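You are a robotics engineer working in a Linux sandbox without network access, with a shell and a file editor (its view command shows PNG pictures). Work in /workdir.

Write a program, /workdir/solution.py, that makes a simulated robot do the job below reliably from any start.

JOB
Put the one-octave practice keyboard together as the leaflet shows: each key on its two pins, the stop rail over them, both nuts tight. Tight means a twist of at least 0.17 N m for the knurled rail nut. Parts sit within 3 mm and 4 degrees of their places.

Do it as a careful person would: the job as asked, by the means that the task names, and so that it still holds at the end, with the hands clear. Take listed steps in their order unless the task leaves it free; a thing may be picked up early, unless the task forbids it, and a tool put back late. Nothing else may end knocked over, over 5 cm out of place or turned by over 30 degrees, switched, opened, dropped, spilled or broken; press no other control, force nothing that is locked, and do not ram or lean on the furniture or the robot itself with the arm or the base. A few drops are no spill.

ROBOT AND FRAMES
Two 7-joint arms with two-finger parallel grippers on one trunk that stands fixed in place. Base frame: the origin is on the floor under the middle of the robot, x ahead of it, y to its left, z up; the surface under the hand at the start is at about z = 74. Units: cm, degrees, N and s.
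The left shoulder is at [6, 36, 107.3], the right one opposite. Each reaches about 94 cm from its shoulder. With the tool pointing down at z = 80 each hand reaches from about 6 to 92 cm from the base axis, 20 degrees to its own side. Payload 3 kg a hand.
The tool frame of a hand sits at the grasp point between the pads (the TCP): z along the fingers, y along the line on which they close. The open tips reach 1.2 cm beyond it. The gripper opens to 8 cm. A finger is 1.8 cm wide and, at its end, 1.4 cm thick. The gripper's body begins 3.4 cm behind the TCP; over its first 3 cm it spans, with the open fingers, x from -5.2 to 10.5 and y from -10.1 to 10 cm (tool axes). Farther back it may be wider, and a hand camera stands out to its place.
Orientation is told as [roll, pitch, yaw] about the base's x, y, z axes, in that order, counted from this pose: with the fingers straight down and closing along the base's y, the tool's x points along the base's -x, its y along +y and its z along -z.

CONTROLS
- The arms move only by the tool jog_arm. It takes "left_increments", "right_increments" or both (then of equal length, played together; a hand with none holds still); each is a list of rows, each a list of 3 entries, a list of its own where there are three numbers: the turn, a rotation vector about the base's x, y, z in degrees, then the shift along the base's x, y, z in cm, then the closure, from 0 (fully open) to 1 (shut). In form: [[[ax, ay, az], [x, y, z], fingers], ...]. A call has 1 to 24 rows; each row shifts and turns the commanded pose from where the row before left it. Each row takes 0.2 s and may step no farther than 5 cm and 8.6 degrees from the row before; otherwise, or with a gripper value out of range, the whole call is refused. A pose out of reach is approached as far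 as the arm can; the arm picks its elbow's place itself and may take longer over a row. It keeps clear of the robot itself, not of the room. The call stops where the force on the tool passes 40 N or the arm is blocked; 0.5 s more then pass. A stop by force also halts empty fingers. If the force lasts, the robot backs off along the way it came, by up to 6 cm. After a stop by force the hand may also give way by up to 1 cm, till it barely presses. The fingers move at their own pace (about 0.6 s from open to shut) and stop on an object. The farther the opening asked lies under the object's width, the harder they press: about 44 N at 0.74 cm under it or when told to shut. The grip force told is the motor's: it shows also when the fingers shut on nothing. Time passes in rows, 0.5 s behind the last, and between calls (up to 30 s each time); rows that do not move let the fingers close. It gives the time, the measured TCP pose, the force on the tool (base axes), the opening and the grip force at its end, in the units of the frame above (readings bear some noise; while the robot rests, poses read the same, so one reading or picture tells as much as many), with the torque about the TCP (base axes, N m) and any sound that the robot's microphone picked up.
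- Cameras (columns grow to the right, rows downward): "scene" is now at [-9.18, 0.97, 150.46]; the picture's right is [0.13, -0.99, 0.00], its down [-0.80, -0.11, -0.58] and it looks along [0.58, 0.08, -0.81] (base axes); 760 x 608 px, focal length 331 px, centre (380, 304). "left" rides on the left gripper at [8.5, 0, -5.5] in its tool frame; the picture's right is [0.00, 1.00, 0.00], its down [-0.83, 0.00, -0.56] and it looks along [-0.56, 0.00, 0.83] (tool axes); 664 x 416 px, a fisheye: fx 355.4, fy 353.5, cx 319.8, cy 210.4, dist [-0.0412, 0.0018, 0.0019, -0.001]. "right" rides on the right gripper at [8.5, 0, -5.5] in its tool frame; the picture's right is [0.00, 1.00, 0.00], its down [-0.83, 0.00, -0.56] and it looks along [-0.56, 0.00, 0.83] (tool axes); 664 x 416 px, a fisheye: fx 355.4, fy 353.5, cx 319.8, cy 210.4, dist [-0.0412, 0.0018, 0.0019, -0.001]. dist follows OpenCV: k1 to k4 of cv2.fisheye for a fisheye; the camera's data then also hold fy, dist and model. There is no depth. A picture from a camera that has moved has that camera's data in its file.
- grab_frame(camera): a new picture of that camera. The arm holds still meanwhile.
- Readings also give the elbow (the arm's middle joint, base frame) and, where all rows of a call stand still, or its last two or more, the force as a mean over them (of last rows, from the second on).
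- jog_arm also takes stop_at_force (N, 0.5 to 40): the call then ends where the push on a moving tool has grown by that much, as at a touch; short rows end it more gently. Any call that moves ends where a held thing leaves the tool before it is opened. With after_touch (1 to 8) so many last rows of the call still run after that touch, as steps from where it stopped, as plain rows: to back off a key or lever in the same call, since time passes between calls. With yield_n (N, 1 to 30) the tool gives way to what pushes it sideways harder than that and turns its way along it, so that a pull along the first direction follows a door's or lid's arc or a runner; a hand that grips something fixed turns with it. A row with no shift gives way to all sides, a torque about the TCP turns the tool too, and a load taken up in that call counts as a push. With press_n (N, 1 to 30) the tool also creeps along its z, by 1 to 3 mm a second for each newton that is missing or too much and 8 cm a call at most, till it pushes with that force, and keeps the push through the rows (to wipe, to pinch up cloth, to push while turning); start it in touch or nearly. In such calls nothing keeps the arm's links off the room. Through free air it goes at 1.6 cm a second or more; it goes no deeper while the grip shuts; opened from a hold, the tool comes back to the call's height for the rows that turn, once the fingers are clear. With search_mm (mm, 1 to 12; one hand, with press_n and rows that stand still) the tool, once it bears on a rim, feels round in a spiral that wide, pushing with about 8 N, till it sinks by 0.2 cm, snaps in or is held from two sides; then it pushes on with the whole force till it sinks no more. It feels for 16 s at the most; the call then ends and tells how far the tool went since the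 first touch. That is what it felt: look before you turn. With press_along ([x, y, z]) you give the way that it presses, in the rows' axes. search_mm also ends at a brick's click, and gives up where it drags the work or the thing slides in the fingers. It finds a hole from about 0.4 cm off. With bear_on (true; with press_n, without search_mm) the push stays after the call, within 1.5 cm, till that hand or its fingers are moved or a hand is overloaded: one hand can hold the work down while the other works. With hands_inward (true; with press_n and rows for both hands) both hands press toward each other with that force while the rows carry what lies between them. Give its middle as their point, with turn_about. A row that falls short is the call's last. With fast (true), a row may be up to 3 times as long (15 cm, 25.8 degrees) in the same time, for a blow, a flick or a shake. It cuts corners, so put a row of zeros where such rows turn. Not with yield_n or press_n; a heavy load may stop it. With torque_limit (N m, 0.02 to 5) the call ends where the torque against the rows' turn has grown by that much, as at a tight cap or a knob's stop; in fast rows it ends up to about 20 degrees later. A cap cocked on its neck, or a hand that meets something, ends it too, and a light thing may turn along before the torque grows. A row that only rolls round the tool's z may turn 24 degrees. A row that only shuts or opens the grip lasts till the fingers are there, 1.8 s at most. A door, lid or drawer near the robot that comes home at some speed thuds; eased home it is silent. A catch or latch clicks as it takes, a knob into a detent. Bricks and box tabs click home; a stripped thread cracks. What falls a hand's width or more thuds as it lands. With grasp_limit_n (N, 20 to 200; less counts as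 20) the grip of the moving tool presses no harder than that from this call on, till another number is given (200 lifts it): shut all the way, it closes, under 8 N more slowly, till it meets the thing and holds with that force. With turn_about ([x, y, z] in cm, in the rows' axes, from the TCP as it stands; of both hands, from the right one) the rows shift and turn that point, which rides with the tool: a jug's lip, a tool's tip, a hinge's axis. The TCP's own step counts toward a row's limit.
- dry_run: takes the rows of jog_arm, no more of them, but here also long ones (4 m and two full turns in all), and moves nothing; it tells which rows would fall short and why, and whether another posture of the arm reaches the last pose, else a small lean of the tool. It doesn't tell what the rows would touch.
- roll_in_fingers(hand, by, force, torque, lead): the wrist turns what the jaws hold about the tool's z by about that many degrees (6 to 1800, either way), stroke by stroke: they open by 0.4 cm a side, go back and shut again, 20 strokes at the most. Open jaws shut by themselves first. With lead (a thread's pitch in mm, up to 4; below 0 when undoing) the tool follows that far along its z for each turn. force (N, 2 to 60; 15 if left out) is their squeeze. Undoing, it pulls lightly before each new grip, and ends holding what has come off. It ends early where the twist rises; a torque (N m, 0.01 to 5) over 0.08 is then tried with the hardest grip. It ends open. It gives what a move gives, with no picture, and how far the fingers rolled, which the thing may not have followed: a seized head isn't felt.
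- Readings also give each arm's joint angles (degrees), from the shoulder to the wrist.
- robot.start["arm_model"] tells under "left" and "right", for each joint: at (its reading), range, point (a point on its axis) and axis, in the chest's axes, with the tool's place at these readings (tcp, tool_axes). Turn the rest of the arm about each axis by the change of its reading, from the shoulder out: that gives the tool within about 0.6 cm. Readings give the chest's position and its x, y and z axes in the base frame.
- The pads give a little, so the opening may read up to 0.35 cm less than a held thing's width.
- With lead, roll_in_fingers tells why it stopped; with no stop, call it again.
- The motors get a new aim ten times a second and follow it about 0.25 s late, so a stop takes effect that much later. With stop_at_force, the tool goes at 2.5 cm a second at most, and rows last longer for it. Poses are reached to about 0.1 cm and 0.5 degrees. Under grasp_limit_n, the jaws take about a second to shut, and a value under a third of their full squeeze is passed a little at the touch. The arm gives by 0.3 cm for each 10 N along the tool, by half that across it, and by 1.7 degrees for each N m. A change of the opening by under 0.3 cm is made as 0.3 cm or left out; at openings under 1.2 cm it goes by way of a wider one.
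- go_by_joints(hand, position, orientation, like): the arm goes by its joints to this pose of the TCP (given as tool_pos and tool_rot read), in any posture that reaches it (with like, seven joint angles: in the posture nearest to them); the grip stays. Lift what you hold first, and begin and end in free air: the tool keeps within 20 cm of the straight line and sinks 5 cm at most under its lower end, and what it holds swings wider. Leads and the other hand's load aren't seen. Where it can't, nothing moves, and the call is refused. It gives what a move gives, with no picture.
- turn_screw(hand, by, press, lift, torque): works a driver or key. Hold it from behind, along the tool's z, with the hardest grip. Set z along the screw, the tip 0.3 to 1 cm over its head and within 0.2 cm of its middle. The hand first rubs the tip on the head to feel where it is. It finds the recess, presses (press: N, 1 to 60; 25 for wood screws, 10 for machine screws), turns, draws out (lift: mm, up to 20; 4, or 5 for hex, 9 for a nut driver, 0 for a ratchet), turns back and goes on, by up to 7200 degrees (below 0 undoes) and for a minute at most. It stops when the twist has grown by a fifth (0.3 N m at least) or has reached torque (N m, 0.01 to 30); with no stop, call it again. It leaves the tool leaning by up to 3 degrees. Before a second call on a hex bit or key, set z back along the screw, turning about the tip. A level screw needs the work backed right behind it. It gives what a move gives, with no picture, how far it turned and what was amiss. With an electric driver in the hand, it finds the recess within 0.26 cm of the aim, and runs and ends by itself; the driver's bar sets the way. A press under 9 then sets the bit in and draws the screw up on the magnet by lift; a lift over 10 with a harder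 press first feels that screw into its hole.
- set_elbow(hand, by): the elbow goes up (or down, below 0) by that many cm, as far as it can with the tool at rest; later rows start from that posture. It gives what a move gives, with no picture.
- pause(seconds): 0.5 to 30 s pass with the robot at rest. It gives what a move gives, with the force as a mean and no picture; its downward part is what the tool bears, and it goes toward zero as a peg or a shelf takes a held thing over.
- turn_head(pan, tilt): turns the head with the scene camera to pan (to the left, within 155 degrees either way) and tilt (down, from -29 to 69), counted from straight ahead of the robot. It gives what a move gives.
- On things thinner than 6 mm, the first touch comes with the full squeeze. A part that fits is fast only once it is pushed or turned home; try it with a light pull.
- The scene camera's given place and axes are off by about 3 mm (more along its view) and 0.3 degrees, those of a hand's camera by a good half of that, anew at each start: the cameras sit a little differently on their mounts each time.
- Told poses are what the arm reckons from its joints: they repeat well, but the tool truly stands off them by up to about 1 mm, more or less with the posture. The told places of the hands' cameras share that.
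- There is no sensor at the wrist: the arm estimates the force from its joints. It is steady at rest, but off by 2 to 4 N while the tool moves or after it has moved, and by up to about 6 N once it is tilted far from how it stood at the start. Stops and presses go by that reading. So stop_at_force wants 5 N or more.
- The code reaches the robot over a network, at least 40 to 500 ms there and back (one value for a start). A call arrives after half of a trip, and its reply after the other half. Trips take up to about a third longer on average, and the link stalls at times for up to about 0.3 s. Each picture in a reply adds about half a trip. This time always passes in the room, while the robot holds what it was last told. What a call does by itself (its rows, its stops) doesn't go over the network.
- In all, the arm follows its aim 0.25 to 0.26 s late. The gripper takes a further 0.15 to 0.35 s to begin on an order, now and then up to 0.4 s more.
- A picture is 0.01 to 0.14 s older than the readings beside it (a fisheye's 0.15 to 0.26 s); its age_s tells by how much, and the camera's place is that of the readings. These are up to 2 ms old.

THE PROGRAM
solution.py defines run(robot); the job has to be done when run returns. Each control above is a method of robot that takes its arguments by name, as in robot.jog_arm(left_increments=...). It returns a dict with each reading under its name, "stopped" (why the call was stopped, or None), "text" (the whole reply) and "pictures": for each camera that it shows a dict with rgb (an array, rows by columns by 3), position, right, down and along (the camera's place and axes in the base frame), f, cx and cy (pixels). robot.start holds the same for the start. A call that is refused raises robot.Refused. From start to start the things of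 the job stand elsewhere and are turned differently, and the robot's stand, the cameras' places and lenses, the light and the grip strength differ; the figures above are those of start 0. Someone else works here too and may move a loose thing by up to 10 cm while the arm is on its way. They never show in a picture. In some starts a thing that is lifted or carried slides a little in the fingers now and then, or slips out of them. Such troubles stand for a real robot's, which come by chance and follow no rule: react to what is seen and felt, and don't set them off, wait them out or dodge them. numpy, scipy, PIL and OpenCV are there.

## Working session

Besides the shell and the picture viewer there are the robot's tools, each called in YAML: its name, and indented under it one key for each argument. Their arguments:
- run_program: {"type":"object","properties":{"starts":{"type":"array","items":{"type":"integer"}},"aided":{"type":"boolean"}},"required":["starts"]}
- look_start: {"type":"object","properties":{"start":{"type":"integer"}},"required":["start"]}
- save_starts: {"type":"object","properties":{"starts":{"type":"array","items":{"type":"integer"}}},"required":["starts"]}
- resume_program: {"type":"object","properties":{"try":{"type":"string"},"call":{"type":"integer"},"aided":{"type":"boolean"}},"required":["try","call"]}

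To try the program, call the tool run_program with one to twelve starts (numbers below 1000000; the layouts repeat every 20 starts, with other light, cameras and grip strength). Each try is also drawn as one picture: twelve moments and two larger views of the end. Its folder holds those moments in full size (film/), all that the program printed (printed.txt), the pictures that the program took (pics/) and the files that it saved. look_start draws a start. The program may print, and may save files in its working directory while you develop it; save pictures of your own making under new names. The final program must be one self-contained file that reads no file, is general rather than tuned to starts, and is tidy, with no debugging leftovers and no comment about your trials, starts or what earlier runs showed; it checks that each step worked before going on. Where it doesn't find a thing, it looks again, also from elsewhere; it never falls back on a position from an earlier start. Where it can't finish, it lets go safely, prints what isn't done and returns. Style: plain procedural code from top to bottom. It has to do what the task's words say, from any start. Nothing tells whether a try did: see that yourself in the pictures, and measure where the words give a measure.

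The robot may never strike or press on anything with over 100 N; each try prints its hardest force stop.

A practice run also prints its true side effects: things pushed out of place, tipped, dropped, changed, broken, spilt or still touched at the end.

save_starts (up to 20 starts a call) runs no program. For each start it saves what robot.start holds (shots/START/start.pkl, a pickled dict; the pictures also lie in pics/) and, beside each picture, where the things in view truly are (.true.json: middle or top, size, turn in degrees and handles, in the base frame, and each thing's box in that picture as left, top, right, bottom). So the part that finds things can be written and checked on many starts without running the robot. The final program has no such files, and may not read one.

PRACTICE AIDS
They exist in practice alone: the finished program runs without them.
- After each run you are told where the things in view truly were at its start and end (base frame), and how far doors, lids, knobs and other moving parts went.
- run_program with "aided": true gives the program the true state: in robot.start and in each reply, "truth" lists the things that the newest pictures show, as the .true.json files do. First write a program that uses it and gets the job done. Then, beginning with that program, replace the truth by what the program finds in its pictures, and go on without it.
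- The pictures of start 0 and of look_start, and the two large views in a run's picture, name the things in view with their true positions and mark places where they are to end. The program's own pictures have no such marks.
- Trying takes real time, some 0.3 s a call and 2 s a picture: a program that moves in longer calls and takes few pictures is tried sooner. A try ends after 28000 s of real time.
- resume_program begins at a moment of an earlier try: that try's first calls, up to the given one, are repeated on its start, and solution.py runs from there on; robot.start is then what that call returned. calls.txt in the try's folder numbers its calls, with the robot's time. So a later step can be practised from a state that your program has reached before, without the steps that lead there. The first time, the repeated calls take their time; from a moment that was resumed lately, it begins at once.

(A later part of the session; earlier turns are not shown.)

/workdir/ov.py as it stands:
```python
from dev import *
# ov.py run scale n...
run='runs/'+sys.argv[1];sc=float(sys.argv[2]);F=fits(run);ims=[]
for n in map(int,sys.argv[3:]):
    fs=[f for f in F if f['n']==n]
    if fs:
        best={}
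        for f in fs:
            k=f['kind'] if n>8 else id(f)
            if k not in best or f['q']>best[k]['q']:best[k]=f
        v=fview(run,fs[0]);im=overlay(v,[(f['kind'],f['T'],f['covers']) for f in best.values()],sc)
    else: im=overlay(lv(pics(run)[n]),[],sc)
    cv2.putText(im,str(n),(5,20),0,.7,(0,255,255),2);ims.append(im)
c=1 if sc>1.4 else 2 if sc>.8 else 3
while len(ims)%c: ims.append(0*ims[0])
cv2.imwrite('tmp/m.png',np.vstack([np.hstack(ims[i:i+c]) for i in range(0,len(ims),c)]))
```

run_program:
  starts: [24,25,26,27,28,29,30,31,32,33,34,39]

```text
start 24: the program ran to its end; ended at 281 s after 130 calls; force stops 0; side effects: none; picture: runs/022_start24/film.png
truly, at the start (base frame, cm): keyboard frame middle [61.6, 13.9, 78.0], turned -90.0 degrees; yellow-dotted white key middle [66.0, 31.9, 74.9], turned -75.0 degrees; black key middle [84.6, 38.8, 75.4], turned 2.0 degrees; blue-dotted white key middle [58.6, 39.7, 74.9], turned -87.0 degrees; red-dotted white key middle [56.6, 45.0, 74.9], turned -90.0 degrees; black key middle [60.2, 49.0, 75.4], turned -90.0 degrees; green-dotted white key middle [60.6, 54.2, 74.9], turned 87.0 degrees; black key middle [66.6, -2.6, 75.4], turned 100.0 degrees; purple-dotted white key middle [61.7, -8.9, 74.9], turned -89.0 degrees; black key middle [68.9, -15.8, 75.4], turned -88.0 degrees; orange-dotted white key middle [64.6, -19.8, 74.9], turned -89.0 degrees; black key middle [68.5, -34.7, 75.4], turned 114.0 degrees; teal-dotted white key middle [62.3, -25.5, 74.9], turned -94.0 degrees; key stop rail middle [68.9, 60.0, 74.7], turned -177.0 degrees; knurled rail nut middle [85.4, -13.0, 74.7], turned 108.0 degrees; knurled rail nut middle [80.1, 6.8, 74.7], turned 170.0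 degrees
truly, at the end (base frame, cm): keyboard frame middle [61.6, 13.9, 78.0], turned -90.0 degrees; yellow-dotted white key middle [66.0, 31.9, 74.9], turned -75.0 degrees; black key middle [84.6, 38.8, 75.4], turned 2.0 degrees; blue-dotted white key middle [58.6, 39.7, 74.9], turned -87.0 degrees; red-dotted white key middle [61.9, 21.0, 78.2], turned -90.0 degrees; black key middle [60.2, 49.0, 75.4], turned -90.0 degrees; green-dotted white key middle [60.6, 54.2, 74.9], turned 87.0 degrees; black key middle [66.6, -2.6, 75.4], turned 100.0 degrees; purple-dotted white key middle [61.7, -8.9, 74.9], turned -89.0 degrees; black key middle [68.9, -15.8, 75.4], turned -88.0 degrees; orange-dotted white key middle [64.6, -19.8, 74.9], turned -89.0 degrees; black key middle [68.5, -34.7, 75.4], turned 114.0 degrees; teal-dotted white key middle [62.3, -25.5, 74.9], turned -94.0 degrees; key stop rail middle [68.9, 60.0, 74.7], turned -177.0 degrees; knurled rail nut middle [85.4, -13.0, 74.7], turned 108.0 degrees; knurled rail nut middle [80.1, 6.8, 74.7], turned 170.0 degrees
Trying again: the right arm fell short
Trying again: the right arm fell short
Trying again: the right arm fell short
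Trying again: the right arm fell short
Trying again: the right arm fell short
Not done: D 2
Not done: E 4
Not done: black 1
Not done: black 3
Not done: F 5
Not done: G 7
Not done: A 9
Not done: B 11
Not done: black 6
Not done: black 8
Not done: black 10
Not done: rail 0
Not done: nut -1
Not done: nut 1

start 25: the program ran to its end; ended at 1019 s after 635 calls; force stops 0; side effects: none; picture: runs/022_start25/film.png
truly, at the start (base frame, cm): keyboard frame middle [54.3, 3.5, 78.0], turned -89.0 degrees; yellow-dotted white key middle [53.0, 19.9, 74.9], turned -84.0 degrees; black key middle [80.0, 6.3, 75.4], turned -10.0 degrees; blue-dotted white key middle [52.7, 28.0, 74.9], turned -87.0 degrees; red-dotted white key middle [58.0, 35.6, 74.9], turned -92.0 degrees; black key middle [55.1, 40.9, 75.4], turned -96.0 degrees; green-dotted white key middle [55.7, 50.2, 74.9], turned 68.0 degrees; black key middle [61.9, -11.5, 75.4], turned -84.0 degrees; purple-dotted white key middle [55.6, -17.3, 74.9], turned -89.0 degrees; black key middle [63.4, -23.5, 75.4], turned -96.0 degrees; orange-dotted white key middle [66.0, -28.7, 74.9], turned -93.0 degrees; black key middle [51.3, -35.6, 75.4], turned -95.0 degrees; teal-dotted white key middle [60.1, -43.1, 74.9], turned -88.0 degrees; key stop rail middle [80.4, 37.1, 74.7], turned -64.0 degrees; knurled rail nut middle [70.4, -34.8, 74.7], turned -107.0 degrees; knurled rail nut middle [73.5, -2.1, 74.7], turned 39.0 degrees
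truly, at the end (base frame, cm): keyboard frame middle [54.3, 3.5, 78.0], turned -89.0 degrees; yellow-dotted white key middle [54.5, 5.8, 78.2], turned -90.0 degrees; black key middle [57.3, 0.1, 78.7], turned -90.0 degrees; blue-dotted white key middle [54.8, -1.2, 78.2], turned -89.0 degrees; red-dotted white key middle [54.6, 10.5, 78.2], turned -89.0 degrees; black key middle [57.3, 9.6, 78.7], turned -89.0 degrees; green-dotted white key middle [54.7, 3.6, 78.2], turned -89.0 degrees; black key middle [61.7, -9.0, 74.6], turned 41.0 degrees; purple-dotted white key middle [54.8, -3.6, 78.2], turned -89.0 degrees; black key middle [57.3, 2.9, 78.7], turned -89.0 degrees; orange-dotted white key middle [54.7, 8.2, 78.2], turned -89.0 degrees; black key middle [57.3, 7.0, 78.7], turned -89.0 degrees; teal-dotted white key middle [54.7, 1.2, 78.2], turned -89.0 degrees; key stop rail middle [80.4, 37.1, 74.7], turned -64.0 degrees; knurled rail nut middle [70.4, -34.8, 74.7], turned -107.0 degrees; knurled rail nut middle [73.5, -2.1, 74.7], turned 39.0 degrees
Trying again: the E has been moved
Trying again: the left arm was stopped: stopped in row 3 (left hand): the held thing left the tool; the commanded pose is now the measured one
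Trying again: the right arm was stopped: stopped in row 4 (right hand): the held thing left the tool; the commanded pose is now the measured one
Trying again: the right arm was stopped: stopped in row 4 (right hand): the held thing left the tool; the commanded pose is now the measured one
Trying again: no way to take the black
Trying again: no way to take the black
Trying again: no way to take the black
Trying again: no way to take the black
Trying again: no way to take the black
Not done: black 10
Not done: rail 0
Not done: nut -1
Not done: nut 1

start 26: the program ran to its end; ended at 1080 s after 523 calls; force stops 0; side effects: none; picture: runs/022_start26/film.png
truly, at the start (base frame, cm): keyboard frame middle [56.0, 3.8, 78.0], turned -93.0 degrees; yellow-dotted white key middle [56.6, 19.9, 74.9], turned -94.0 degrees; black key middle [57.1, 24.2, 75.4], turned -90.0 degrees; blue-dotted white key middle [52.4, 30.5, 74.9], turned -100.0 degrees; red-dotted white key middle [89.2, 39.0, 74.9], turned 162.0 degrees; black key middle [57.5, 39.0, 75.4], turned -85.0 degrees; green-dotted white key middle [49.7, 54.9, 74.9], turned -163.0 degrees; black key middle [56.3, -11.7, 75.4], turned 90.0 degrees; purple-dotted white key middle [78.6, -40.5, 74.9], turned -22.0 degrees; black key middle [68.2, -16.5, 75.4], turned -90.0 degrees; orange-dotted white key middle [55.6, -23.8, 74.9], turned 92.0 degrees; black key middle [51.4, -35.6, 75.4], turned -86.0 degrees; teal-dotted white key middle [59.1, -47.2, 74.9], turned -119.0 degrees; key stop rail middle [79.5, 31.7, 74.7], turned -89.0 degrees; knurled rail nut middle [79.6, -11.8, 74.7], turned -15.0 degrees; knurled rail nut middle [74.7, 0.2, 74.7], turned 135.0 degrees
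truly, at the end (base frame, cm): keyboard frame middle [55.9, 3.8, 78.0], turned -93.0 degrees; yellow-dotted white key middle [56.4, 6.1, 78.2], turned -93.0 degrees; black key middle [58.7, 0.2, 78.7], turned -93.0 degrees; blue-dotted white key middle [56.0, -0.9, 78.2], turned -93.0 degrees; red-dotted white key middle [56.7, 10.8, 78.2], turned -93.0 degrees; black key middle [59.2, 9.7, 78.7], turned -93.0 degrees; green-dotted white key middle [56.3, 3.8, 78.2], turned -93.0 degrees; black key middle [58.5, -2.5, 78.7], turned -93.0 degrees; purple-dotted white key middle [55.9, -3.3, 78.2], turned -93.0 degrees; black key middle [58.8, 2.9, 78.7], turned -94.0 degrees; orange-dotted white key middle [56.6, 8.4, 78.2], turned -93.0 degrees; black key middle [59.1, 7.0, 78.7], turned -93.0 degrees; teal-dotted white key middle [56.1, 1.4, 78.2], turned -93.0 degrees; key stop rail middle [56.8, 3.6, 80.0], turned 87.0 degrees; knurled rail nut middle [57.4, 13.6, 81.4], turned 31.0 degrees; knurled rail nut middle [56.3, -6.2, 81.4], turned 42.0 degrees
Trying again: the rail is not where it was
Trying again: the nut is not on its stud

start 27: the program ran to its end; ended at 998 s after 512 calls; force stops 0; side effects: none; picture: runs/022_start27/film.png
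truly, at the start (base frame, cm): keyboard frame middle [53.7, 10.0, 78.0], turned -91.0 degrees; yellow-dotted white key middle [54.5, 24.3, 74.9], turned -90.0 degrees; black key middle [57.1, 29.2, 75.4], turned -90.0 degrees; blue-dotted white key middle [54.6, 33.5, 74.9], turned -88.0 degrees; red-dotted white key middle [55.5, 39.6, 74.9], turned -92.0 degrees; black key middle [83.0, 45.8, 75.4], turned 115.0 degrees; green-dotted white key middle [53.0, 45.3, 74.9], turned -96.0 degrees; black key middle [55.5, -9.7, 75.4], turned -92.0 degrees; purple-dotted white key middle [58.9, -13.6, 74.9], turned -91.0 degrees; black key middle [61.7, -18.5, 75.4], turned -92.0 degrees; orange-dotted white key middle [53.3, -23.7, 74.9], turned -85.0 degrees; black key middle [57.1, -28.8, 75.4], turned -90.0 degrees; teal-dotted white key middle [56.1, -42.6, 74.9], turned -34.0 degrees; key stop rail middle [73.5, 14.0, 74.7], turned 102.0 degrees; knurled rail nut middle [69.1, -6.8, 74.7], turned 95.0 degrees; knurled rail nut middle [76.7, -9.0, 74.7], turned 7.0 degrees
truly, at the end (base frame, cm): keyboard frame middle [53.7, 10.0, 78.0], turned -91.0 degrees; yellow-dotted white key middle [54.0, 12.4, 78.2], turned -91.0 degrees; black key middle [56.7, 6.5, 78.7], turned -91.0 degrees; blue-dotted white key middle [54.0, 5.3, 78.2], turned -91.0 degrees; red-dotted white key middle [54.2, 17.1, 78.2], turned -91.0 degrees; black key middle [56.7, 16.1, 78.7], turned -91.0 degrees; green-dotted white key middle [54.1, 10.1, 78.2], turned -90.0 degrees; black key middle [56.6, 3.9, 78.7], turned -90.0 degrees; purple-dotted white key middle [54.0, 3.0, 78.2], turned -91.0 degrees; black key middle [56.7, 9.3, 78.7], turned -90.0 degrees; orange-dotted white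 key middle [54.1, 14.7, 78.2], turned -90.0 degrees; black key middle [56.7, 13.4, 78.7], turned -91.0 degrees; teal-dotted white key middle [54.0, 7.7, 78.2], turned -90.0 degrees; key stop rail middle [54.7, 9.9, 80.0], turned 89.0 degrees; knurled rail nut middle [69.1, -6.8, 74.7], turned 95.0 degrees; knurled rail nut middle [76.7, -9.0, 74.7], turned 0.0 degrees
Trying again: the nut is not to be made out in the fingers
Trying again: the nut is not to be made out in the fingers
Trying again: the nut is not to be made out in the fingers
Trying again: the nut is not to be made out in the fingers
Trying again: the nut is not to be made out in the fingers
Not done: nut -1
Not done: nut 1

start 28: the program ran to its end; ended at 1429 s after 521 calls; force stops 0; side effects: none; picture: runs/022_start28/film.png
truly, at the start (base frame, cm): keyboard frame middle [58.3, 7.5, 78.0], turned -92.0 degrees; yellow-dotted white key middle [79.6, 0.1, 74.9], turned -5.0 degrees; black key middle [56.0, 29.4, 75.4], turned -88.0 degrees; blue-dotted white key middle [51.9, 35.9, 74.9], turned -100.0 degrees; red-dotted white key middle [56.3, 49.1, 74.9], turned 72.0 degrees; black key middle [80.8, 47.9, 75.4], turned 169.0 degrees; green-dotted white key middle [57.9, 61.4, 74.9], turned -107.0 degrees; black key middle [64.0, -10.3, 75.4], turned -87.0 degrees; purple-dotted white key middle [60.7, -14.5, 74.9], turned 89.0 degrees; black key middle [59.0, -18.8, 75.4], turned -89.0 degrees; orange-dotted white key middle [52.9, -23.8, 74.9], turned -94.0 degrees; black key middle [54.0, -30.6, 75.4], turned -90.0 degrees; teal-dotted white key middle [54.7, -42.7, 74.9], turned -69.0 degrees; key stop rail middle [67.5, 24.2, 74.7], turned 178.0 degrees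; knurled rail nut middle [85.4, -21.9, 74.7], turned -8.0 degrees; knurled rail nut middle [74.4, -20.8, 74.7], turned -52.0 degrees
truly, at the end (base frame, cm): keyboard frame middle [58.2, 7.5, 78.0], turned -91.0 degrees; yellow-dotted white key middle [58.6, 9.8, 78.2], turned -92.0 degrees; black key middle [61.2, 6.7, 78.7], turned -92.0 degrees; blue-dotted white key middle [58.4, 2.8, 78.2], turned -91.0 degrees; red-dotted white key middle [58.7, 14.5, 78.2], turned -91.0 degrees; black key middle [61.3, 13.5, 78.7], turned -91.0 degrees; green-dotted white key middle [58.6, 7.6, 78.2], turned -91.0 degrees; black key middle [61.0, 1.2, 78.7], turned -91.0 degrees; purple-dotted white key middle [58.4, 0.4, 78.2], turned -92.0 degrees; black key middle [61.1, 4.0, 78.7], turned -91.0 degrees; orange-dotted white key middle [58.7, 12.1, 78.2], turned -91.0 degrees; black key middle [61.3, 10.8, 78.7], turned -92.0 degrees; teal-dotted white key middle [58.5, 5.1, 78.2], turned -91.0 degrees; key stop rail middle [59.2, 7.3, 80.0], turned -91.0 degrees; knurled rail nut middle [58.9, -2.5, 81.4], turned 177.0 degrees; knurled rail nut middle [59.4, 17.3, 81.4], turned -34.0 degrees
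Trying again: the E has been moved
Trying again: the nut has been moved

start 29: the program ran to its end; ended at 956 s after 468 calls; force stops 0; side effects: none; picture: runs/022_start29/film.png
truly, at the start (base frame, cm): keyboard frame middle [48.7, -7.5, 78.0], turned -86.0 degrees; yellow-dotted white key middle [42.9, 13.5, 74.9], turned -87.0 degrees; black key middle [54.0, 40.9, 75.4], turned 88.0 degrees; blue-dotted white key middle [45.7, 19.7, 74.9], turned -92.0 degrees; red-dotted white key middle [45.9, 25.7, 74.9], turned -89.0 degrees; black key middle [47.1, 29.8, 75.4], turned -90.0 degrees; green-dotted white key middle [44.7, 33.9, 74.9], turned -88.0 degrees; black key middle [47.6, -22.9, 75.4], turned -90.0 degrees; purple-dotted white key middle [44.3, -27.1, 74.9], turned -88.0 degrees; black key middle [48.8, -31.0, 75.4], turned -91.0 degrees; orange-dotted white key middle [42.6, -37.7, 74.9], turned -93.0 degrees; black key middle [46.2, -51.5, 75.4], turned -54.0 degrees; teal-dotted white key middle [69.9, -28.0, 74.9], turned 0.0 degrees; key stop rail middle [64.0, 25.2, 74.7], turned -103.0 degrees; knurled rail nut middle [63.7, -46.9, 74.7], turned -133.0 degrees; knurled rail nut middle [60.9, -36.5, 74.7], turned 6.0 degrees
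truly, at the end (base frame, cm): keyboard frame middle [48.6, -7.6, 78.0], turned -87.0 degrees; yellow-dotted white key middle [48.8, -5.3, 78.2], turned -87.0 degrees; black key middle [51.4, -4.0, 78.7], turned -86.0 degrees; blue-dotted white key middle [49.2, -12.3, 78.2], turned -86.0 degrees; red-dotted white key middle [48.5, -0.6, 78.2], turned -86.0 degrees; black key middle [51.8, -10.8, 78.7], turned -86.0 degrees; green-dotted white key middle [49.0, -7.5, 78.2], turned -86.0 degrees; black key middle [51.8, -13.6, 78.7], turned -86.0 degrees; purple-dotted white key middle [49.4, -14.6, 78.2], turned -86.0 degrees; black key middle [51.6, -8.1, 78.7], turned -86.0 degrees; orange-dotted white key middle [48.7, -2.9, 78.2], turned -86.0 degrees; black key middle [51.2, -1.2, 78.7], turned -86.0 degrees; teal-dotted white key middle [49.0, -9.9, 78.2], turned -86.0 degrees; key stop rail middle [49.6, -7.6, 80.0], turned -87.0 degrees; knurled rail nut middle [49.0, 2.3, 81.4], turned -84.0 degrees; knurled rail nut middle [50.2, -17.4, 81.4], turned -128.0 degrees

start 30: the program ran to its end; ended at 855 s after 529 calls; force stops 0; side effects: none; picture: runs/022_start30/film.png
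truly, at the start (base frame, cm): keyboard frame middle [60.0, -8.7, 78.0], turned -88.0 degrees; yellow-dotted white key middle [59.6, 6.8, 74.9], turned -85.0 degrees; black key middle [62.3, 13.6, 75.4], turned -91.0 degrees; blue-dotted white key middle [59.5, 19.5, 74.9], turned -90.0 degrees; red-dotted white key middle [58.5, 24.9, 74.9], turned -92.0 degrees; black key middle [57.6, 34.5, 75.4], turned -81.0 degrees; green-dotted white key middle [60.8, 46.0, 74.9], turned 90.0 degrees; black key middle [62.1, -23.0, 75.4], turned -90.0 degrees; purple-dotted white key middle [57.1, -26.9, 74.9], turned -91.0 degrees; black key middle [89.9, -35.6, 75.4], turned 72.0 degrees; orange-dotted white key middle [60.0, -39.9, 74.9], turned -93.0 degrees; black key middle [64.7, -32.5, 75.4], turned 85.0 degrees; teal-dotted white key middle [61.7, -55.4, 74.9], turned 61.0 degrees; key stop rail middle [76.5, 22.9, 74.7], turned -94.0 degrees; knurled rail nut middle [82.1, -44.8, 74.7], turned 83.0 degrees; knurled rail nut middle [77.5, -49.7, 74.7], turned 119.0 degrees
truly, at the end (base frame, cm): keyboard frame middle [60.0, -8.7, 78.0], turned -88.0 degrees; yellow-dotted white key middle [60.3, -6.4, 78.2], turned -88.0 degrees; black key middle [63.1, -9.3, 78.7], turned -88.0 degrees; blue-dotted white key middle [60.5, -13.4, 78.2], turned -88.0 degrees; red-dotted white key middle [60.2, -1.7, 78.2], turned -89.0 degrees; black key middle [62.9, -2.5, 78.7], turned -88.0 degrees; green-dotted white key middle [60.4, -8.6, 78.2], turned -89.0 degrees; black key middle [63.1, -14.8, 78.7], turned -88.0 degrees; purple-dotted white key middle [60.5, -15.8, 78.2], turned -88.0 degrees; black key middle [63.0, -12.1, 78.7], turned -88.0 degrees; orange-dotted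 white key middle [60.3, -4.0, 78.2], turned -88.0 degrees; black key middle [62.9, -5.3, 78.7], turned -88.0 degrees; teal-dotted white key middle [60.5, -11.1, 78.2], turned -88.0 degrees; key stop rail middle [60.9, -8.8, 80.0], turned -88.0 degrees; knurled rail nut middle [82.1, -44.8, 74.7], turned 83.0 degrees; knurled rail nut middle [77.7, -49.6, 74.7], turned 120.0 degrees
Trying again: the nut is not to be made out in the fingers
Trying again: the nut is not to be made out in the fingers
Trying again: the nut is not to be made out in the fingers
Trying again: the nut is not to be made out in the fingers
Trying again: the nut is not to be made out in the fingers
Not done: nut -1
Not done: nut 1

start 31: the program ran to its end; ended at 733 s after 386 calls; force stops 0; side effects: none; picture: runs/022_start31/film.png
truly, at the start (base frame, cm): keyboard frame middle [54.5, 6.4, 78.0], turned -96.0 degrees; yellow-dotted white key middle [64.9, 22.8, 74.9], turned 89.0 degrees; black key middle [49.5, 42.2, 75.4], turned -90.0 degrees; blue-dotted white key middle [53.2, 34.4, 74.9], turned -86.0 degrees; red-dotted white key middle [54.5, 39.1, 74.9], turned -90.0 degrees; black key middle [56.5, 46.2, 75.4], turned -83.0 degrees; green-dotted white key middle [56.6, 55.7, 74.9], turned 83.0 degrees; black key middle [82.5, -30.1, 75.4], turned -20.0 degrees; purple-dotted white key middle [55.0, -9.4, 74.9], turned -90.0 degrees; black key middle [59.5, -18.6, 75.4], turned -99.0 degrees; orange-dotted white key middle [60.6, -24.9, 74.9], turned -93.0 degrees; black key middle [57.1, -28.8, 75.4], turned -90.0 degrees; teal-dotted white key middle [67.3, -42.5, 74.9], turned -37.0 degrees; key stop rail middle [72.6, 39.2, 74.7], turned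 103.0 degrees; knurled rail nut middle [74.5, 7.5, 74.7], turned 142.0 degrees; knurled rail nut middle [54.0, -35.6, 74.7], turned -64.0 degrees
truly, at the end (base frame, cm): keyboard frame middle [54.5, 6.4, 78.0], turned -96.0 degrees; yellow-dotted white key middle [55.1, 8.7, 78.2], turned -96.0 degrees; black key middle [57.8, 9.6, 78.7], turned -96.0 degrees; blue-dotted white key middle [53.2, 34.4, 74.9], turned -86.0 degrees; red-dotted white key middle [55.6, 13.4, 78.2], turned -96.0 degrees; black key middle [58.1, 12.2, 78.7], turned -96.0 degrees; green-dotted white key middle [55.0, 6.4, 78.2], turned -96.0 degrees; black key middle [82.5, -30.1, 75.4], turned -20.0 degrees; purple-dotted white key middle [55.0, -9.4, 74.9], turned -90.0 degrees; black key middle [59.5, -18.7, 75.4], turned -99.0 degrees; orange-dotted white key middle [55.4, 11.1, 78.2], turned -96.0 degrees; black key middle [57.1, -28.8, 75.4], turned -90.0 degrees; teal-dotted white key middle [61.3, -18.0, 76.6], turned -71.0 degrees; key stop rail middle [72.6, 39.2, 74.7], turned 103.0 degrees; knurled rail nut middle [74.5, 7.5, 74.7], turned 142.0 degrees; knurled rail nut middle [54.0, -35.6, 74.7], turned -64.0 degrees
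Trying again: the right arm was stopped: stopped in row 7 (right hand): the held thing left the tool; the commanded pose is now the measured one
Trying again: the G is not where it was
Trying again: the G is not where it was
Trying again: the G is not where it was
Trying again: the G is not where it was
Not done: G 7
Not done: A 9
Not done: B 11
Not done: black 6
Not done: black 8
Not done: black 10
Not done: rail 0
Not done: nut -1
Not done: nut 1

start 32: the program ran to its end; ended at 1179 s after 466 calls; force stops 0; side effects: none; picture: runs/022_start32/film.png
truly, at the start (base frame, cm): keyboard frame middle [55.1, 2.8, 78.0], turned -85.0 degrees; yellow-dotted white key middle [54.6, 19.1, 74.9], turned -87.0 degrees; black key middle [58.3, 23.5, 75.4], turned -92.0 degrees; blue-dotted white key middle [52.5, 29.1, 74.9], turned -85.0 degrees; red-dotted white key middle [54.9, 35.3, 74.9], turned -88.0 degrees; black key middle [55.6, 39.8, 75.4], turned -88.0 degrees; green-dotted white key middle [52.8, 50.6, 74.9], turned -123.0 degrees; black key middle [58.3, -13.7, 75.4], turned -94.0 degrees; purple-dotted white key middle [54.5, -17.7, 74.9], turned -90.0 degrees; black key middle [55.3, -23.6, 75.4], turned -79.0 degrees; orange-dotted white key middle [52.1, -32.9, 74.9], turned -95.0 degrees; black key middle [76.9, -30.6, 75.4], turned -134.0 degrees; teal-dotted white key middle [53.6, -50.4, 74.9], turned -51.0 degrees; key stop rail middle [77.3, 28.7, 74.7], turned 105.0 degrees; knurled rail nut middle [83.4, -1.1, 74.7], turned 175.0 degrees; knurled rail nut middle [73.7, -15.7, 74.7], turned -139.0 degrees
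truly, at the end (base frame, cm): keyboard frame middle [55.0, 2.9, 78.0], turned -85.0 degrees; yellow-dotted white key middle [55.2, 5.3, 78.2], turned -85.0 degrees; black key middle [58.4, -0.2, 78.7], turned -85.0 degrees; blue-dotted white key middle [55.9, -1.8, 78.2], turned -85.0 degrees; red-dotted white key middle [54.8, 10.0, 78.2], turned -85.0 degrees; black key middle [57.5, 9.3, 78.7], turned -85.0 degrees; green-dotted white key middle [55.4, 3.0, 78.2], turned -85.0 degrees; black key middle [58.6, -2.9, 78.7], turned -85.0 degrees; purple-dotted white key middle [56.1, -4.1, 78.2], turned -85.0 degrees; black key middle [58.1, 2.5, 78.7], turned -85.0 degrees; orange-dotted white key middle [55.0, 7.6, 78.2], turned -85.0 degrees; black key middle [57.8, 6.6, 78.7], turned -85.0 degrees; teal-dotted white key middle [55.7, 0.6, 78.2], turned -85.0 degrees; key stop rail middle [56.1, 3.0, 80.0], turned 95.0 degrees; knurled rail nut middle [56.9, -6.9, 81.4], turned 34.0 degrees; knurled rail nut middle [55.1, 12.9, 81.4], turned -115.0 degrees
Trying again: the D has been moved

start 33: the program ran to its end; ended at 1306 s after 526 calls; force stops 0; side effects: none; picture: runs/022_start33/film.png
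truly, at the start (base frame, cm): keyboard frame middle [50.1, 13.5, 78.0], turned -90.0 degrees; yellow-dotted white key middle [52.2, 29.7, 74.9], turned -87.0 degrees; black key middle [53.2, 34.1, 75.4], turned -87.0 degrees; blue-dotted white key middle [50.4, 38.8, 74.9], turned -92.0 degrees; red-dotted white key middle [46.9, 44.2, 74.9], turned -91.0 degrees; black key middle [63.9, 58.9, 75.4], turned 83.0 degrees; green-dotted white key middle [70.8, 49.7, 74.9], turned 90.0 degrees; black key middle [55.1, -3.0, 75.4], turned 94.0 degrees; purple-dotted white key middle [50.1, -7.5, 74.9], turned -90.0 degrees; black key middle [50.5, -11.5, 75.4], turned -87.0 degrees; orange-dotted white key middle [50.1, -18.1, 74.9], turned 95.0 degrees; black key middle [76.3, -16.0, 75.4], turned 86.0 degrees; teal-dotted white key middle [54.0, -39.9, 74.9], turned 48.0 degrees; key stop rail middle [69.9, 17.4, 74.7], turned -92.0 degrees; knurled rail nut middle [70.4, -10.3, 74.7], turned -81.0 degrees; knurled rail nut middle [38.7, -24.7, 74.7], turned 45.0 degrees
truly, at the end (base frame, cm): keyboard frame middle [50.0, 13.4, 78.0], turned -91.0 degrees; yellow-dotted white key middle [50.4, 15.7, 78.2], turned -91.0 degrees; black key middle [53.1, 16.8, 78.7], turned -91.0 degrees; blue-dotted white key middle [50.3, 8.8, 78.2], turned -90.0 degrees; red-dotted white key middle [50.5, 20.5, 78.2], turned -91.0 degrees; black key middle [52.9, 10.0, 78.7], turned -90.0 degrees; green-dotted white key middle [50.4, 13.5, 78.2], turned -90.0 degrees; black key middle [52.9, 7.2, 78.7], turned -90.0 degrees; purple-dotted white key middle [50.4, 6.4, 78.2], turned -90.0 degrees; black key middle [53.0, 12.8, 78.7], turned -90.0 degrees; orange-dotted white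 key middle [50.5, 18.2, 78.2], turned -91.0 degrees; black key middle [53.1, 19.6, 78.7], turned -91.0 degrees; teal-dotted white key middle [50.4, 11.1, 78.2], turned -90.0 degrees; key stop rail middle [51.0, 13.4, 80.0], turned 89.0 degrees; knurled rail nut middle [50.9, 3.5, 81.4], turned 156.0 degrees; knurled rail nut middle [51.1, 23.3, 81.4], turned 72.0 degrees
Trying again: the nut is not to be made out in the fingers
Trying again: the nut is not on its stud

start 34: the program ran to its end; ended at 1270 s after 639 calls; force stops 0; side effects: none; picture: runs/022_start34/film.png
truly, at the start (base frame, cm): keyboard frame middle [44.1, 9.3, 78.0], turned -88.0 degrees; yellow-dotted white key middle [44.5, 24.3, 74.9], turned -90.0 degrees; black key middle [47.1, 29.2, 75.4], turned -90.0 degrees; blue-dotted white key middle [44.3, 33.4, 74.9], turned -88.0 degrees; red-dotted white key middle [42.5, 39.1, 74.9], turned -89.0 degrees; black key middle [49.4, 47.0, 75.4], turned -88.0 degrees; green-dotted white key middle [49.4, 54.8, 74.9], turned 85.0 degrees; black key middle [44.6, -8.3, 75.4], turned -95.0 degrees; purple-dotted white key middle [59.1, -15.9, 74.9], turned -87.0 degrees; black key middle [47.0, -20.9, 75.4], turned -95.0 degrees; orange-dotted white key middle [42.1, -24.9, 74.9], turned -90.0 degrees; black key middle [52.1, -28.8, 75.4], turned -91.0 degrees; teal-dotted white key middle [45.4, -34.5, 74.9], turned -97.0 degrees; key stop rail middle [66.8, 39.0, 74.7], turned -69.0 degrees; knurled rail nut middle [64.6, -23.7, 74.7], turned -118.0 degrees; knurled rail nut middle [75.4, -31.6, 74.7], turned -173.0 degrees
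truly, at the end (base frame, cm): keyboard frame middle [44.1, 9.3, 78.0], turned -88.0 degrees; yellow-dotted white key middle [44.3, 11.6, 78.2], turned -88.0 degrees; black key middle [47.2, 6.0, 78.7], turned -88.0 degrees; blue-dotted white key middle [44.6, 4.6, 78.2], turned -88.0 degrees; red-dotted white key middle [44.1, 16.3, 78.2], turned -88.0 degrees; black key middle [46.8, 15.5, 78.7], turned -87.0 degrees; green-dotted white key middle [44.5, 9.4, 78.2], turned -87.0 degrees; black key middle [47.3, 3.3, 78.7], turned -87.0 degrees; purple-dotted white key middle [44.7, 2.2, 78.2], turned -87.0 degrees; black key middle [47.1, 8.7, 78.7], turned -87.0 degrees; orange-dotted white key middle [44.3, 14.0, 78.2], turned -88.0 degrees; black key middle [46.9, 12.8, 78.7], turned -88.0 degrees; teal-dotted white key middle [44.5, 6.9, 78.2], turned -88.0 degrees; key stop rail middle [45.1, 9.2, 80.0], turned -88.0 degrees; knurled rail nut middle [45.5, -0.6, 81.4], turned 111.0 degrees; knurled rail nut middle [44.6, 19.2, 81.4], turned -141.0 degrees
Trying again: the G has been moved
Trying again: the nut is not to be made out in the fingers
Trying again: the nut is not to be made out in the fingers
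Trying again: the nut is not to be made out in the fingers
Trying again: the nut is not to be made out in the fingers

start 39: the program ran to its end; ended at 191 s after 97 calls; force stops 0; side effects: none; picture: runs/022_start39/film.png
truly, at the start (base frame, cm): keyboard frame middle [64.5, -7.7, 78.0], turned 90.0 degrees; yellow-dotted white key middle [85.6, 28.2, 74.9], turned 165.0 degrees; black key middle [58.9, 13.4, 75.4], turned -87.0 degrees; blue-dotted white key middle [53.2, 18.3, 74.9], turned -86.0 degrees; red-dotted white key middle [56.7, 27.3, 74.9], turned -89.0 degrees; black key middle [75.0, 22.8, 75.4], turned -13.0 degrees; green-dotted white key middle [55.1, 41.7, 74.9], turned 111.0 degrees; black key middle [56.9, -22.6, 75.4], turned -93.0 degrees; purple-dotted white key middle [58.8, -27.7, 74.9], turned -93.0 degrees; black key middle [59.8, -33.7, 75.4], turned -96.0 degrees; orange-dotted white key middle [51.8, -39.7, 74.9], turned -95.0 degrees; black key middle [78.3, -45.9, 75.4], turned 87.0 degrees; teal-dotted white key middle [52.0, -49.1, 74.9], turned -89.0 degrees; key stop rail middle [68.3, 8.2, 74.7], turned 174.0 degrees; knurled rail nut middle [77.2, -30.1, 74.7], turned 26.0 degrees; knurled rail nut middle [70.8, -57.8, 74.7], turned 124.0 degrees
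truly, at the end (base frame, cm): keyboard frame middle [64.5, -7.7, 78.0], turned 90.0 degrees; yellow-dotted white key middle [85.6, 28.2, 74.9], turned 165.0 degrees; black key middle [58.9, 13.4, 75.4], turned -87.0 degrees; blue-dotted white key middle [53.2, 18.3, 74.9], turned -86.0 degrees; red-dotted white key middle [56.7, 27.3, 74.9], turned -89.0 degrees; black key middle [75.0, 22.8, 75.4], turned -13.0 degrees; green-dotted white key middle [55.1, 41.7, 74.9], turned 111.0 degrees; black key middle [56.9, -22.6, 75.4], turned -93.0 degrees; purple-dotted white key middle [58.8, -27.7, 74.9], turned -93.0 degrees; black key middle [59.8, -33.7, 75.4], turned -96.0 degrees; orange-dotted white key middle [51.8, -39.7, 74.9], turned -95.0 degrees; black key middle [78.3, -45.9, 75.4], turned 87.0 degrees; teal-dotted white key middle [52.0, -49.1, 74.9], turned -89.0 degrees; key stop rail middle [68.3, 8.2, 74.7], turned 174.0 degrees; knurled rail nut middle [77.2, -30.1, 74.7], turned 26.0 degrees; knurled rail nut middle [70.8, -57.8, 74.7], turned 124.0 degrees
Trying again: the left arm fell short
Trying again: the left arm fell short
Trying again: the left arm fell short
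Trying again: the left arm fell short
Trying again: the left arm fell short
Not done: C 0
Not done: D 2
Not done: E 4
Not done: black 1
Not done: black 3
Not done: F 5
Not done: G 7
Not done: A 9
Not done: B 11
Not done: black 6
Not done: black 8
Not done: black 10
Not done: rail 0
Not done: nut -1
Not done: nut 1
```

```bash
cd /workdir && python lg.py 022 | cut -c1-900 | uniq
```

```text
== 022_start24
 [survey 15] |C0 l |D2 r SHORT
   p20 TROUBLE the right arm fell short 105.4
 [survey 14] Wq0.79@28 |D2 r SHORT
   p28 TROUBLE the right arm fell short 147.5
 [survey 14] Wq0.78@36 |D2 r SHORT
   p36 TROUBLE the right arm fell short 189.2
 [survey 14] Wq0.80@44 |D2 r SHORT
   p44 TROUBLE the right arm fell short 232.3
 [survey 14] Wq0.80@52 |D2 r SHORT
   p52 TROUBLE the right arm fell short 275.8
 
  seat max 0.11 elbows 1 pics 52
== 022_start25
 [survey 15] |C0 l |D2 r |E4 l
   p34 TROUBLE the E has been moved 147.0
 [survey 13] Wq0.89@42 |E4 l |bl1 l |bl3 r SLIDE@60[0.04, 0.01, 0.23, 0.05, 0.09, -0.1] |F5 l a3.5,s-90,d0.95,o2.22,c5 |G7 r |A9 l STOP@79(stopped in row 3 (left hand): the held thing left the tool; the commanded pose is now)
   p79 TROUBLE the left arm was stopped: stopped in row 3 (left hand): the held thing left the tool; the commanded pose is now the measured one 363.2
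 [survey 8] [survey 8] Wq0.92@97 |A9 l |B11 r STOP@106(stopped in row 4 (right hand): the held thing left the tool; the commanded pose is no)
   p106 TROUBLE the right arm was stopped: stopped in row 4 (right hand): the held thing left the tool; the commanded pose is now the measured one 483.8
 [survey 7] [survey 7] Wq0.88@124 |B11 r |bl6 r |bl8 r a2.6,s90,r10,d0.95,o1.77,c5.59 STOP@140(stopped in row 4 (right hand): the held thing left the tool; the commanded pose is no)
   p140 TROUBLE the right arm was stopped: stopped in row 4 (right hand): the held thing left the tool; the commanded pose is now the measured one 620.8
 [survey 5] [survey 4] Wq0.86@158 |bl8 l a1.8,s90,r-16,d0.75,o2.22,c8.61
   p165 TROUBLE no way to take the black 726.5
 [survey 3] [survey 3] Wq0.88@183
   p183 TROUBLE no way to take the black 786.1
 [survey 3] [survey 3] Wq0.92@201
   p201 TROUBLE no way to take the black 859.9
 [survey 3] [survey 3] Wq0.97@219
   p219 TROUBLE no way to take the black 931.5
 [survey 3] [survey 3] Wq0.93@237
   p237 TROUBLE no way to take the black 1006.9
 
  seat max 0.18 elbows 8 pics 237
== 022_start26
 [survey 15] |C0 l a3.5,s90,r13,d0.95,o2.22,c5.33 SLIDE@16[0.15, -0.0, -0.08, -0.01, 1.76, -0.36] |D2 r SLIDE@29[0.05, -0.0, 0.32, 0.0, -3.17, -0.02] |E4 l SLIDE@35[0.04, -0.01, 0.24, 0.0, -0.54, -0.18] |bl1 l |bl3 r |F5 l |G7 r |A9 l |B11 r |bl6 r |bl8 l |bl10 r |ra0 l
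   p103 TROUBLE the rail is not where it was 501.0
 [survey 3] Wq0.98@111 |ra0 l |nu-1 r x x x x x r0.40 r0.21 r0.09
   p140 TROUBLE the nut is not on its stud 773.9
 [survey 1] [survey 1] fq@158 Wq0.90@158 R(11.0) |nu1 l fq@164 Wq0.97@164 x r0.43 r0.24 R(710.0)0.03 R(1.0) 
  seat max 0.23 elbows 12 pics 170
== 022_start27
 [survey 15] |C0 l |D2 r |E4 l a3.5,s90,r-16,d0.95,o1.77,c7.23 SLIDE@35[-0.04, -0.0, -0.16, 0.03, 2.08, 0.27] |bl1 l |bl3 r x |F5 l |G7 r |A9 l |B11 r |bl6 r |bl8 l |bl10 r |ra0 l a4,s-90,r-6,d0.75,o2.78,c4.6 |nu-1 r
   p116 TROUBLE the nut is not to be made out in the fingers 684.6
 [survey 2] fq@124 Wq0.92@124 |nu-1 r
   p127 TROUBLE the nut is not to be made out in the fingers 755.9
 x [survey 2] fq@135 Wq0.90@135 |nu-1 r
   p138 TROUBLE the nut is not to be made out in the fingers 828.7
 x [survey 2] fq@146 Wq0.87@146 |nu-1 r
   p149 TROUBLE the nut is not to be made out in the fingers 901.1
 [survey 2] fq@157 Wq0.90@157 |nu-1 r
   p160 TROUBLE the nut is not to be made out in the fingers 976.5
 x 
  seat max 0.3 elbows 6 pics 160
== 022_start28
 [survey 15] |C0 l a3.5,s-90,d0.95,o2.22,c5 |D2 r |E4 l a3.5,s-90,r10,d0.95,o2.22,c9.33
   p34 TROUBLE the E has been moved 166.9
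 [survey 13] Wq0.98@42 |E4 l a3.5,s-90,r10,d0.95,o2.22,c9.33 |bl1 l |bl3 r |F5 l |G7 r |A9 l |B11 r a6.5,s90,d0.75,o2.22,c2.8 |bl6 l |bl8 r |bl10 r |ra0 l a-4,s90,r6,d0.75,o2.78,c4.6 |nu-1 r
   p122 TROUBLE the nut has been moved 649.7
 [survey 2] fq@130 Wq0.97@130 |nu-1 r lowq@134 lowq@135 x lowq@136 r0.45 r0.23 r0.05 R(335.0)0.06 R(the arm has no room for the strokes 174.0 10 119.8 [0)0.09 x R(609.0)0.04 R(287.0)0.04 R(44.0) |nu1 r STAGE s45,p-15,d0.95,o3.6,c4.75 lowq@147 |nu1 r x r0.44 r0.26 r0.03 R(179.0)0.06 R(2.0) 
  seat max 0.22 elbows 14 pics 159
== 022_start29
 [survey 15] |C0 l |D2 r |E4 l |bl1 r x |bl3 l |F5 l |G7 r a2.6,s90,r-6,d0.95,o2.22,c3.36 x x |A9 l fq@77 Wq0.87@77 |B11 r a6.5,s90,r10,d0.95,o1.77,c6.43 |bl6 r |bl8 l |bl10 r a7.5,s90,d0.75,o2.22,c3.2 |ra0 l |nu-1 r lowq@119 x x x x r0.43 r0.25 R(688.0)0.02 R(2.0) |nu1 r x r0.40 r0.21 r-0.02 R(2.0) Wq1.00@145 
  seat max 0.19 elbows 5 pics 145
== 022_start30
 [survey 15] |C0 l x |D2 r |E4 l x |bl1 l |bl3 r |F5 l |G7 r |A9 l |B11 r |bl6 l |bl8 r SLIDE@97[0.25, -0.02, 0.02, 0.0, 0.2, -0.07] |bl10 r a5.5,s90,r13,d0.95,o1.77,c7.03 |ra0 l |nu-1 r
   p119 TROUBLE the nut is not to be made out in the fingers 594.0
 [survey 2] fq@127 Wq0.91@127 |nu-1 r
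   p130 TROUBLE the nut is not to be made out in the fingers 656.7
 [survey 2] Wq0.93@138 |nu-1 r
   p141 TROUBLE the nut is not to be made out in the fingers 716.7
 [survey 2] fq@149 Wq0.90@149 |nu-1 r
   p152 TROUBLE the nut is not to be made out in the fingers 777.1
 [survey 2] fq@160 Wq0.75@160 |nu-1 r
   p163 TROUBLE the nut is not to be made out in the fingers 838.2
 
  seat max 0.23 elbows 8 pics 163
== 022_start31
 [survey 15] |C0 l |D2 r |E4 l a1.8,s90,r13,d0.95,o2.22,c6.01 |bl1 l |bl3 l |F5 l a3.5,s-90,d0.95,o2.22,c5 SLIDE@57[-0.02, 0.0, 0.17, 0.0, 2.53, -0.03] |G7 r STOP@63(stopped in row 7 (right hand): the held thing left the tool; the commanded pose is no)
   p63 TROUBLE the right arm was stopped: stopped in row 7 (right hand): the held thing left the tool; the commanded pose is now the measured one 365.6
 [survey 8] [survey 8] Wq0.92@81 seatq0.03@82 seatq0.08@83 seatq0.10@84 |G7 r
   p85 TROUBLE the G is not where it was 462.2
 [survey 8] [survey 8] Wq0.94@103 |G7 r
   p104 TROUBLE the G is not where it was 550.8
 [survey 8] [survey 8] Wq0.91@122 |G7 r
   p123 TROUBLE the G is not where it was 638.2
 [survey 8] [survey 8] Wq0.91@141 |G7 r
   p142 TROUBLE the G is not where it was 727.7
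 
  seat max 0.47 elbows 7 pics 142
== 022_start32
 [survey 15] |C0 l |D2 r
   p27 TROUBLE the D has been moved 127.2
 [survey 14] Wq0.91@35 |D2 r |E4 l Wq0.91@46 |bl1 l |bl3 r |F5 l |G7 r SLIDE@74[0.05, -0.0, 0.28, 0.01, -1.68, -0.02] |A9 l SLIDE@81[0.04, 0.01, 0.22, 0.01, -1.25, -0.16] Wq0.90@82 |B11 r |bl6 r |bl8 l |bl10 r |ra0 l SLIDE@116[-0.03, -0.0, 0.03, -0.02, 2.4, -0.2] |nu-1 r lowq@124 x r0.45 r0.27 r0.08 R(247.0)0.08 R(1.0) |nu1 r STAGE s30,p-22,d0.95,o3.6,c6.5 |nu1 r Wq0.91@140 x r0.44 r0.24 r0.05 R(11.0) 
  seat max 0.23 elbows 7 pics 145
== 022_start33
 [survey 15] |C0 l |D2 r |E4 l |bl1 r |bl3 l |F5 l |G7 r |A9 l |B11 r |bl6 r |bl8 l a3.5,s-90,d0.95,o2.22,c5 |bl10 r a7.5,s90,d0.75,o2.22,c3.2 |ra0 l a-4,s90,r6,d0.75,o2.78,c4.6 |nu-1 r x x
   p119 TROUBLE the nut is not to be made out in the fingers 723.9
 x [survey 2] Wq0.91@127 |nu-1 r lowq@131 x r0.47 r0.29 r0.07
   p136 TROUBLE the nut is not on its stud 968.8
 [survey 1] [survey 1] Wq0.88@154 R(11.0) |nu1 r Wq1.00@160 Wq1.00@161 x r0.42 r0.18 r-0.01 R(2.0) 
  seat max 0.22 elbows 10 pics 166
== 022_start34
 [survey 15] [survey 15] fq@18 Wq0.62@18 |C0 l |D2 r |E4 l a1.8,s90,r-13,d0.95,o1.77,c6.91 |bl1 l |bl3 r |F5 l a3.5,s-90,d0.95,o2.22,c5 |G7 r
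   p72 TROUBLE the G has been moved 306.1
 [survey 9] [survey 9] fq@90 Wq0.86@90 |G7 r x |A9 l |B11 r |bl6 r |bl8 l |bl10 r |ra0 l |nu-1 r
   p146 TROUBLE the nut is not to be made out in the fingers 636.3
 [survey 2] fq@154 Wq0.88@154 |nu-1 r
   p157 TROUBLE the nut is not to be made out in the fingers 692.7
 [survey 2] fq@165 Wq0.87@165 |nu-1 r
   p168 TROUBLE the nut is not to be made out in the fingers 748.3
 x [survey 2] fq@176 Wq0.91@176 |nu-1 r
   p179 TROUBLE the nut is not to be made out in the fingers 804.1
 x [survey 2] fq@187 Wq0.91@187 |nu-1 r lowq@190 x r0.42 r0.25 r0.08 R(2.0) |nu1 r Wq0.88@201 Wq0.92@202 x x x r0.50 r0.32 r0.13 R(69.0) 
  seat max 0.22 elbows 6 pics 213
== 022_start39
 [survey 15] |C0 l SHORT
   p8 TROUBLE the left arm fell short 38.8
 [survey 15] |C0 l SHORT
   p16 TROUBLE the left arm fell short 75.7
 [survey 15] fq@24 Wq0.78@24 |C0 l SHORT
   p24 TROUBLE the left arm fell short 112.4
 [survey 15] fq@32 Wq0.75@32 |C0 l SHORT
   p32 TROUBLE the left arm fell short 149.5
 [survey 15] Wq0.80@40 |C0 l SHORT
   p40 TROUBLE the left arm fell short 186.2
 
  seat max 0 elbows 0 pics 40
```

```bash
cd /workdir && for s in 24 39; do grep -m1 -B4 -A14 SHORT runs/022_start$s/log.txt | cut -c1-420; done
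```

```text
  seat q0.81 [ 0.03  0.11 -0.1  -0.04  0.11 -0.1 ]
D 2 right {'along': 1.8, 'spin': -90, 'pitch': 15, 'depth': 0.95, 'opening': 2.22, 'cost': 10.43} False 95.8
    lean -0 left [18.9, 14.8, -2.8, 132.3, 1.2, 32.7, 15.7] 17 [56.65 21.48 87.36]
    lean -4 right [0.7, -15.4, -28.6, 138.4, -9.0, 55.4, -22.0] -29 [ 46.03 -58.05 104.01]
SHORT [(array([60.18, 12.1 , 97.14]), 0, 37, np.float64(-3.1))] time: 105.4
left_tool_pos: [46.05, 58.0, 103.96]
left_tool_rot: [-0.1, 0.0, 0.2]
left_wrist_force: [-0.4, -1.9, -1.0]
left_torque: [0.11, 0.06, -0.2]
left_finger_gap: 7.99
left_gripper_force: 0.2
left_joint angles: [-4.0, -14.7, -24.0, 138.3, -7.1, 55.4, -23.1]
left_elbow: [5.1, 39.3, 139.78]
right_tool_pos: [59.9, 10.52, 97.29]
right_tool_rot: [-0.3, 29.0, -0.3]
right_wrist_force: [-0.7, 0.9, -0.4]
right_torque: [-0.13, 0.02, 0.13]
right_finger_gap: 7.99
right_gripper_force: 0.1
  frame wide q0.73 [-0.33  0.1  -0.02 -0.   -0.03 -0.09]
C 0 left {'along': 3.5, 'spin': 90, 'depth': 0.95, 'opening': 2.22} False 26.2
    lean -1 right [9.4, 23.7, 6.6, 80.1, 1.0, 90.0, 15.9] 15 [ 66.8  -18.98 109.7 ]
    lean 5 left [5.4, -16.2, -32.9, 138.4, -10.7, 55.7, -20.4] -29 [ 46.    57.92 104.  ]
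SHORT [(array([64.3 , -7.03, 97.03]), 0, 32, np.float64(-3.8))] time: 38.8
left_tool_pos: [63.7, -4.8, 97.26]
left_tool_rot: [-0.2, 28.9, 0.0]
left_wrist_force: [0.5, 1.6, -0.4]
left_torque: [0.02, 0.19, -0.04]
left_finger_gap: 7.99
left_gripper_force: 0.1
left_joint angles: [30.3, 65.2, 0.4, 28.3, 15.1, 111.1, 33.0]
left_elbow: [33.71, 19.71, 113.02]
left hand out of reach, approached as far as the arm can: row 17 (row 17: the arm is stretched; short by 2.3 cm and 1.0 degrees)
right_tool_pos: [46.08, -58.01, 104.04]
right_tool_rot: [0.1, 0.1, 0.2]
right_wrist_force: [0.2, 0.3, -1.1]
right_torque: [0.0, 0.04, -0.08]
right_finger_gap: 7.99
```

```bash
cd /workdir && grep -n -B12 "TROUBLE the nut is not to be" runs/022_start27/log.txt | head -0; grep -n -m1 -A9 "^  gap 2.5\|^  gap 2.6" runs/022_start27/log.txt | cut -c1-150; for a in "27 116" "30 119" "34 146" "33 119" "26 140" "33 136"; do set -- $a; python ov.py 022_start$1 1 $2; cp tmp/m.png tmp/m_$1_$2.png; done; python - <<'E'
import cv2,numpy as np
ims=[cv2.imread(f'/workdir/tmp/m_{n}.png')[:,:664] for n in ('27_116','30_119','34_146','33_119','26_140','33_136')]
cv2.imwrite('/workdir/tmp/m.png',np.vstack([np.hstack(ims[i:i+2]) for i in (0,2,4)]))
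E
```

```text
492:  gap 2.53
493-  [pic 116]
494-  held q0.48 [-0.02 -0.03  0.04  0.   -0.   -0.  ]
495-  held q0.48 [-0.02 -0.03  0.04  0.   -0.   -0.  ]
496-  held q0.48 [ 0.03 -0.04 -0.    0.    0.04 -0.01]
497-  held q0.29 [-0.83  0.   -0.04 -0.   -0.02  0.  ]
498-  held q0.12 [ 1.41  0.2   0.08 -0.02 -0.    0.13]
499-  held q0.14 [-1.52 -0.04  0.05  0.05  0.05  0.02]
500-  held q0.12 [ 2.39  0.03  0.04  0.02 -0.02  0.04]
501-  held q0.07 [-2.33 -0.14  0.04  0.02  0.05  0.14]
```

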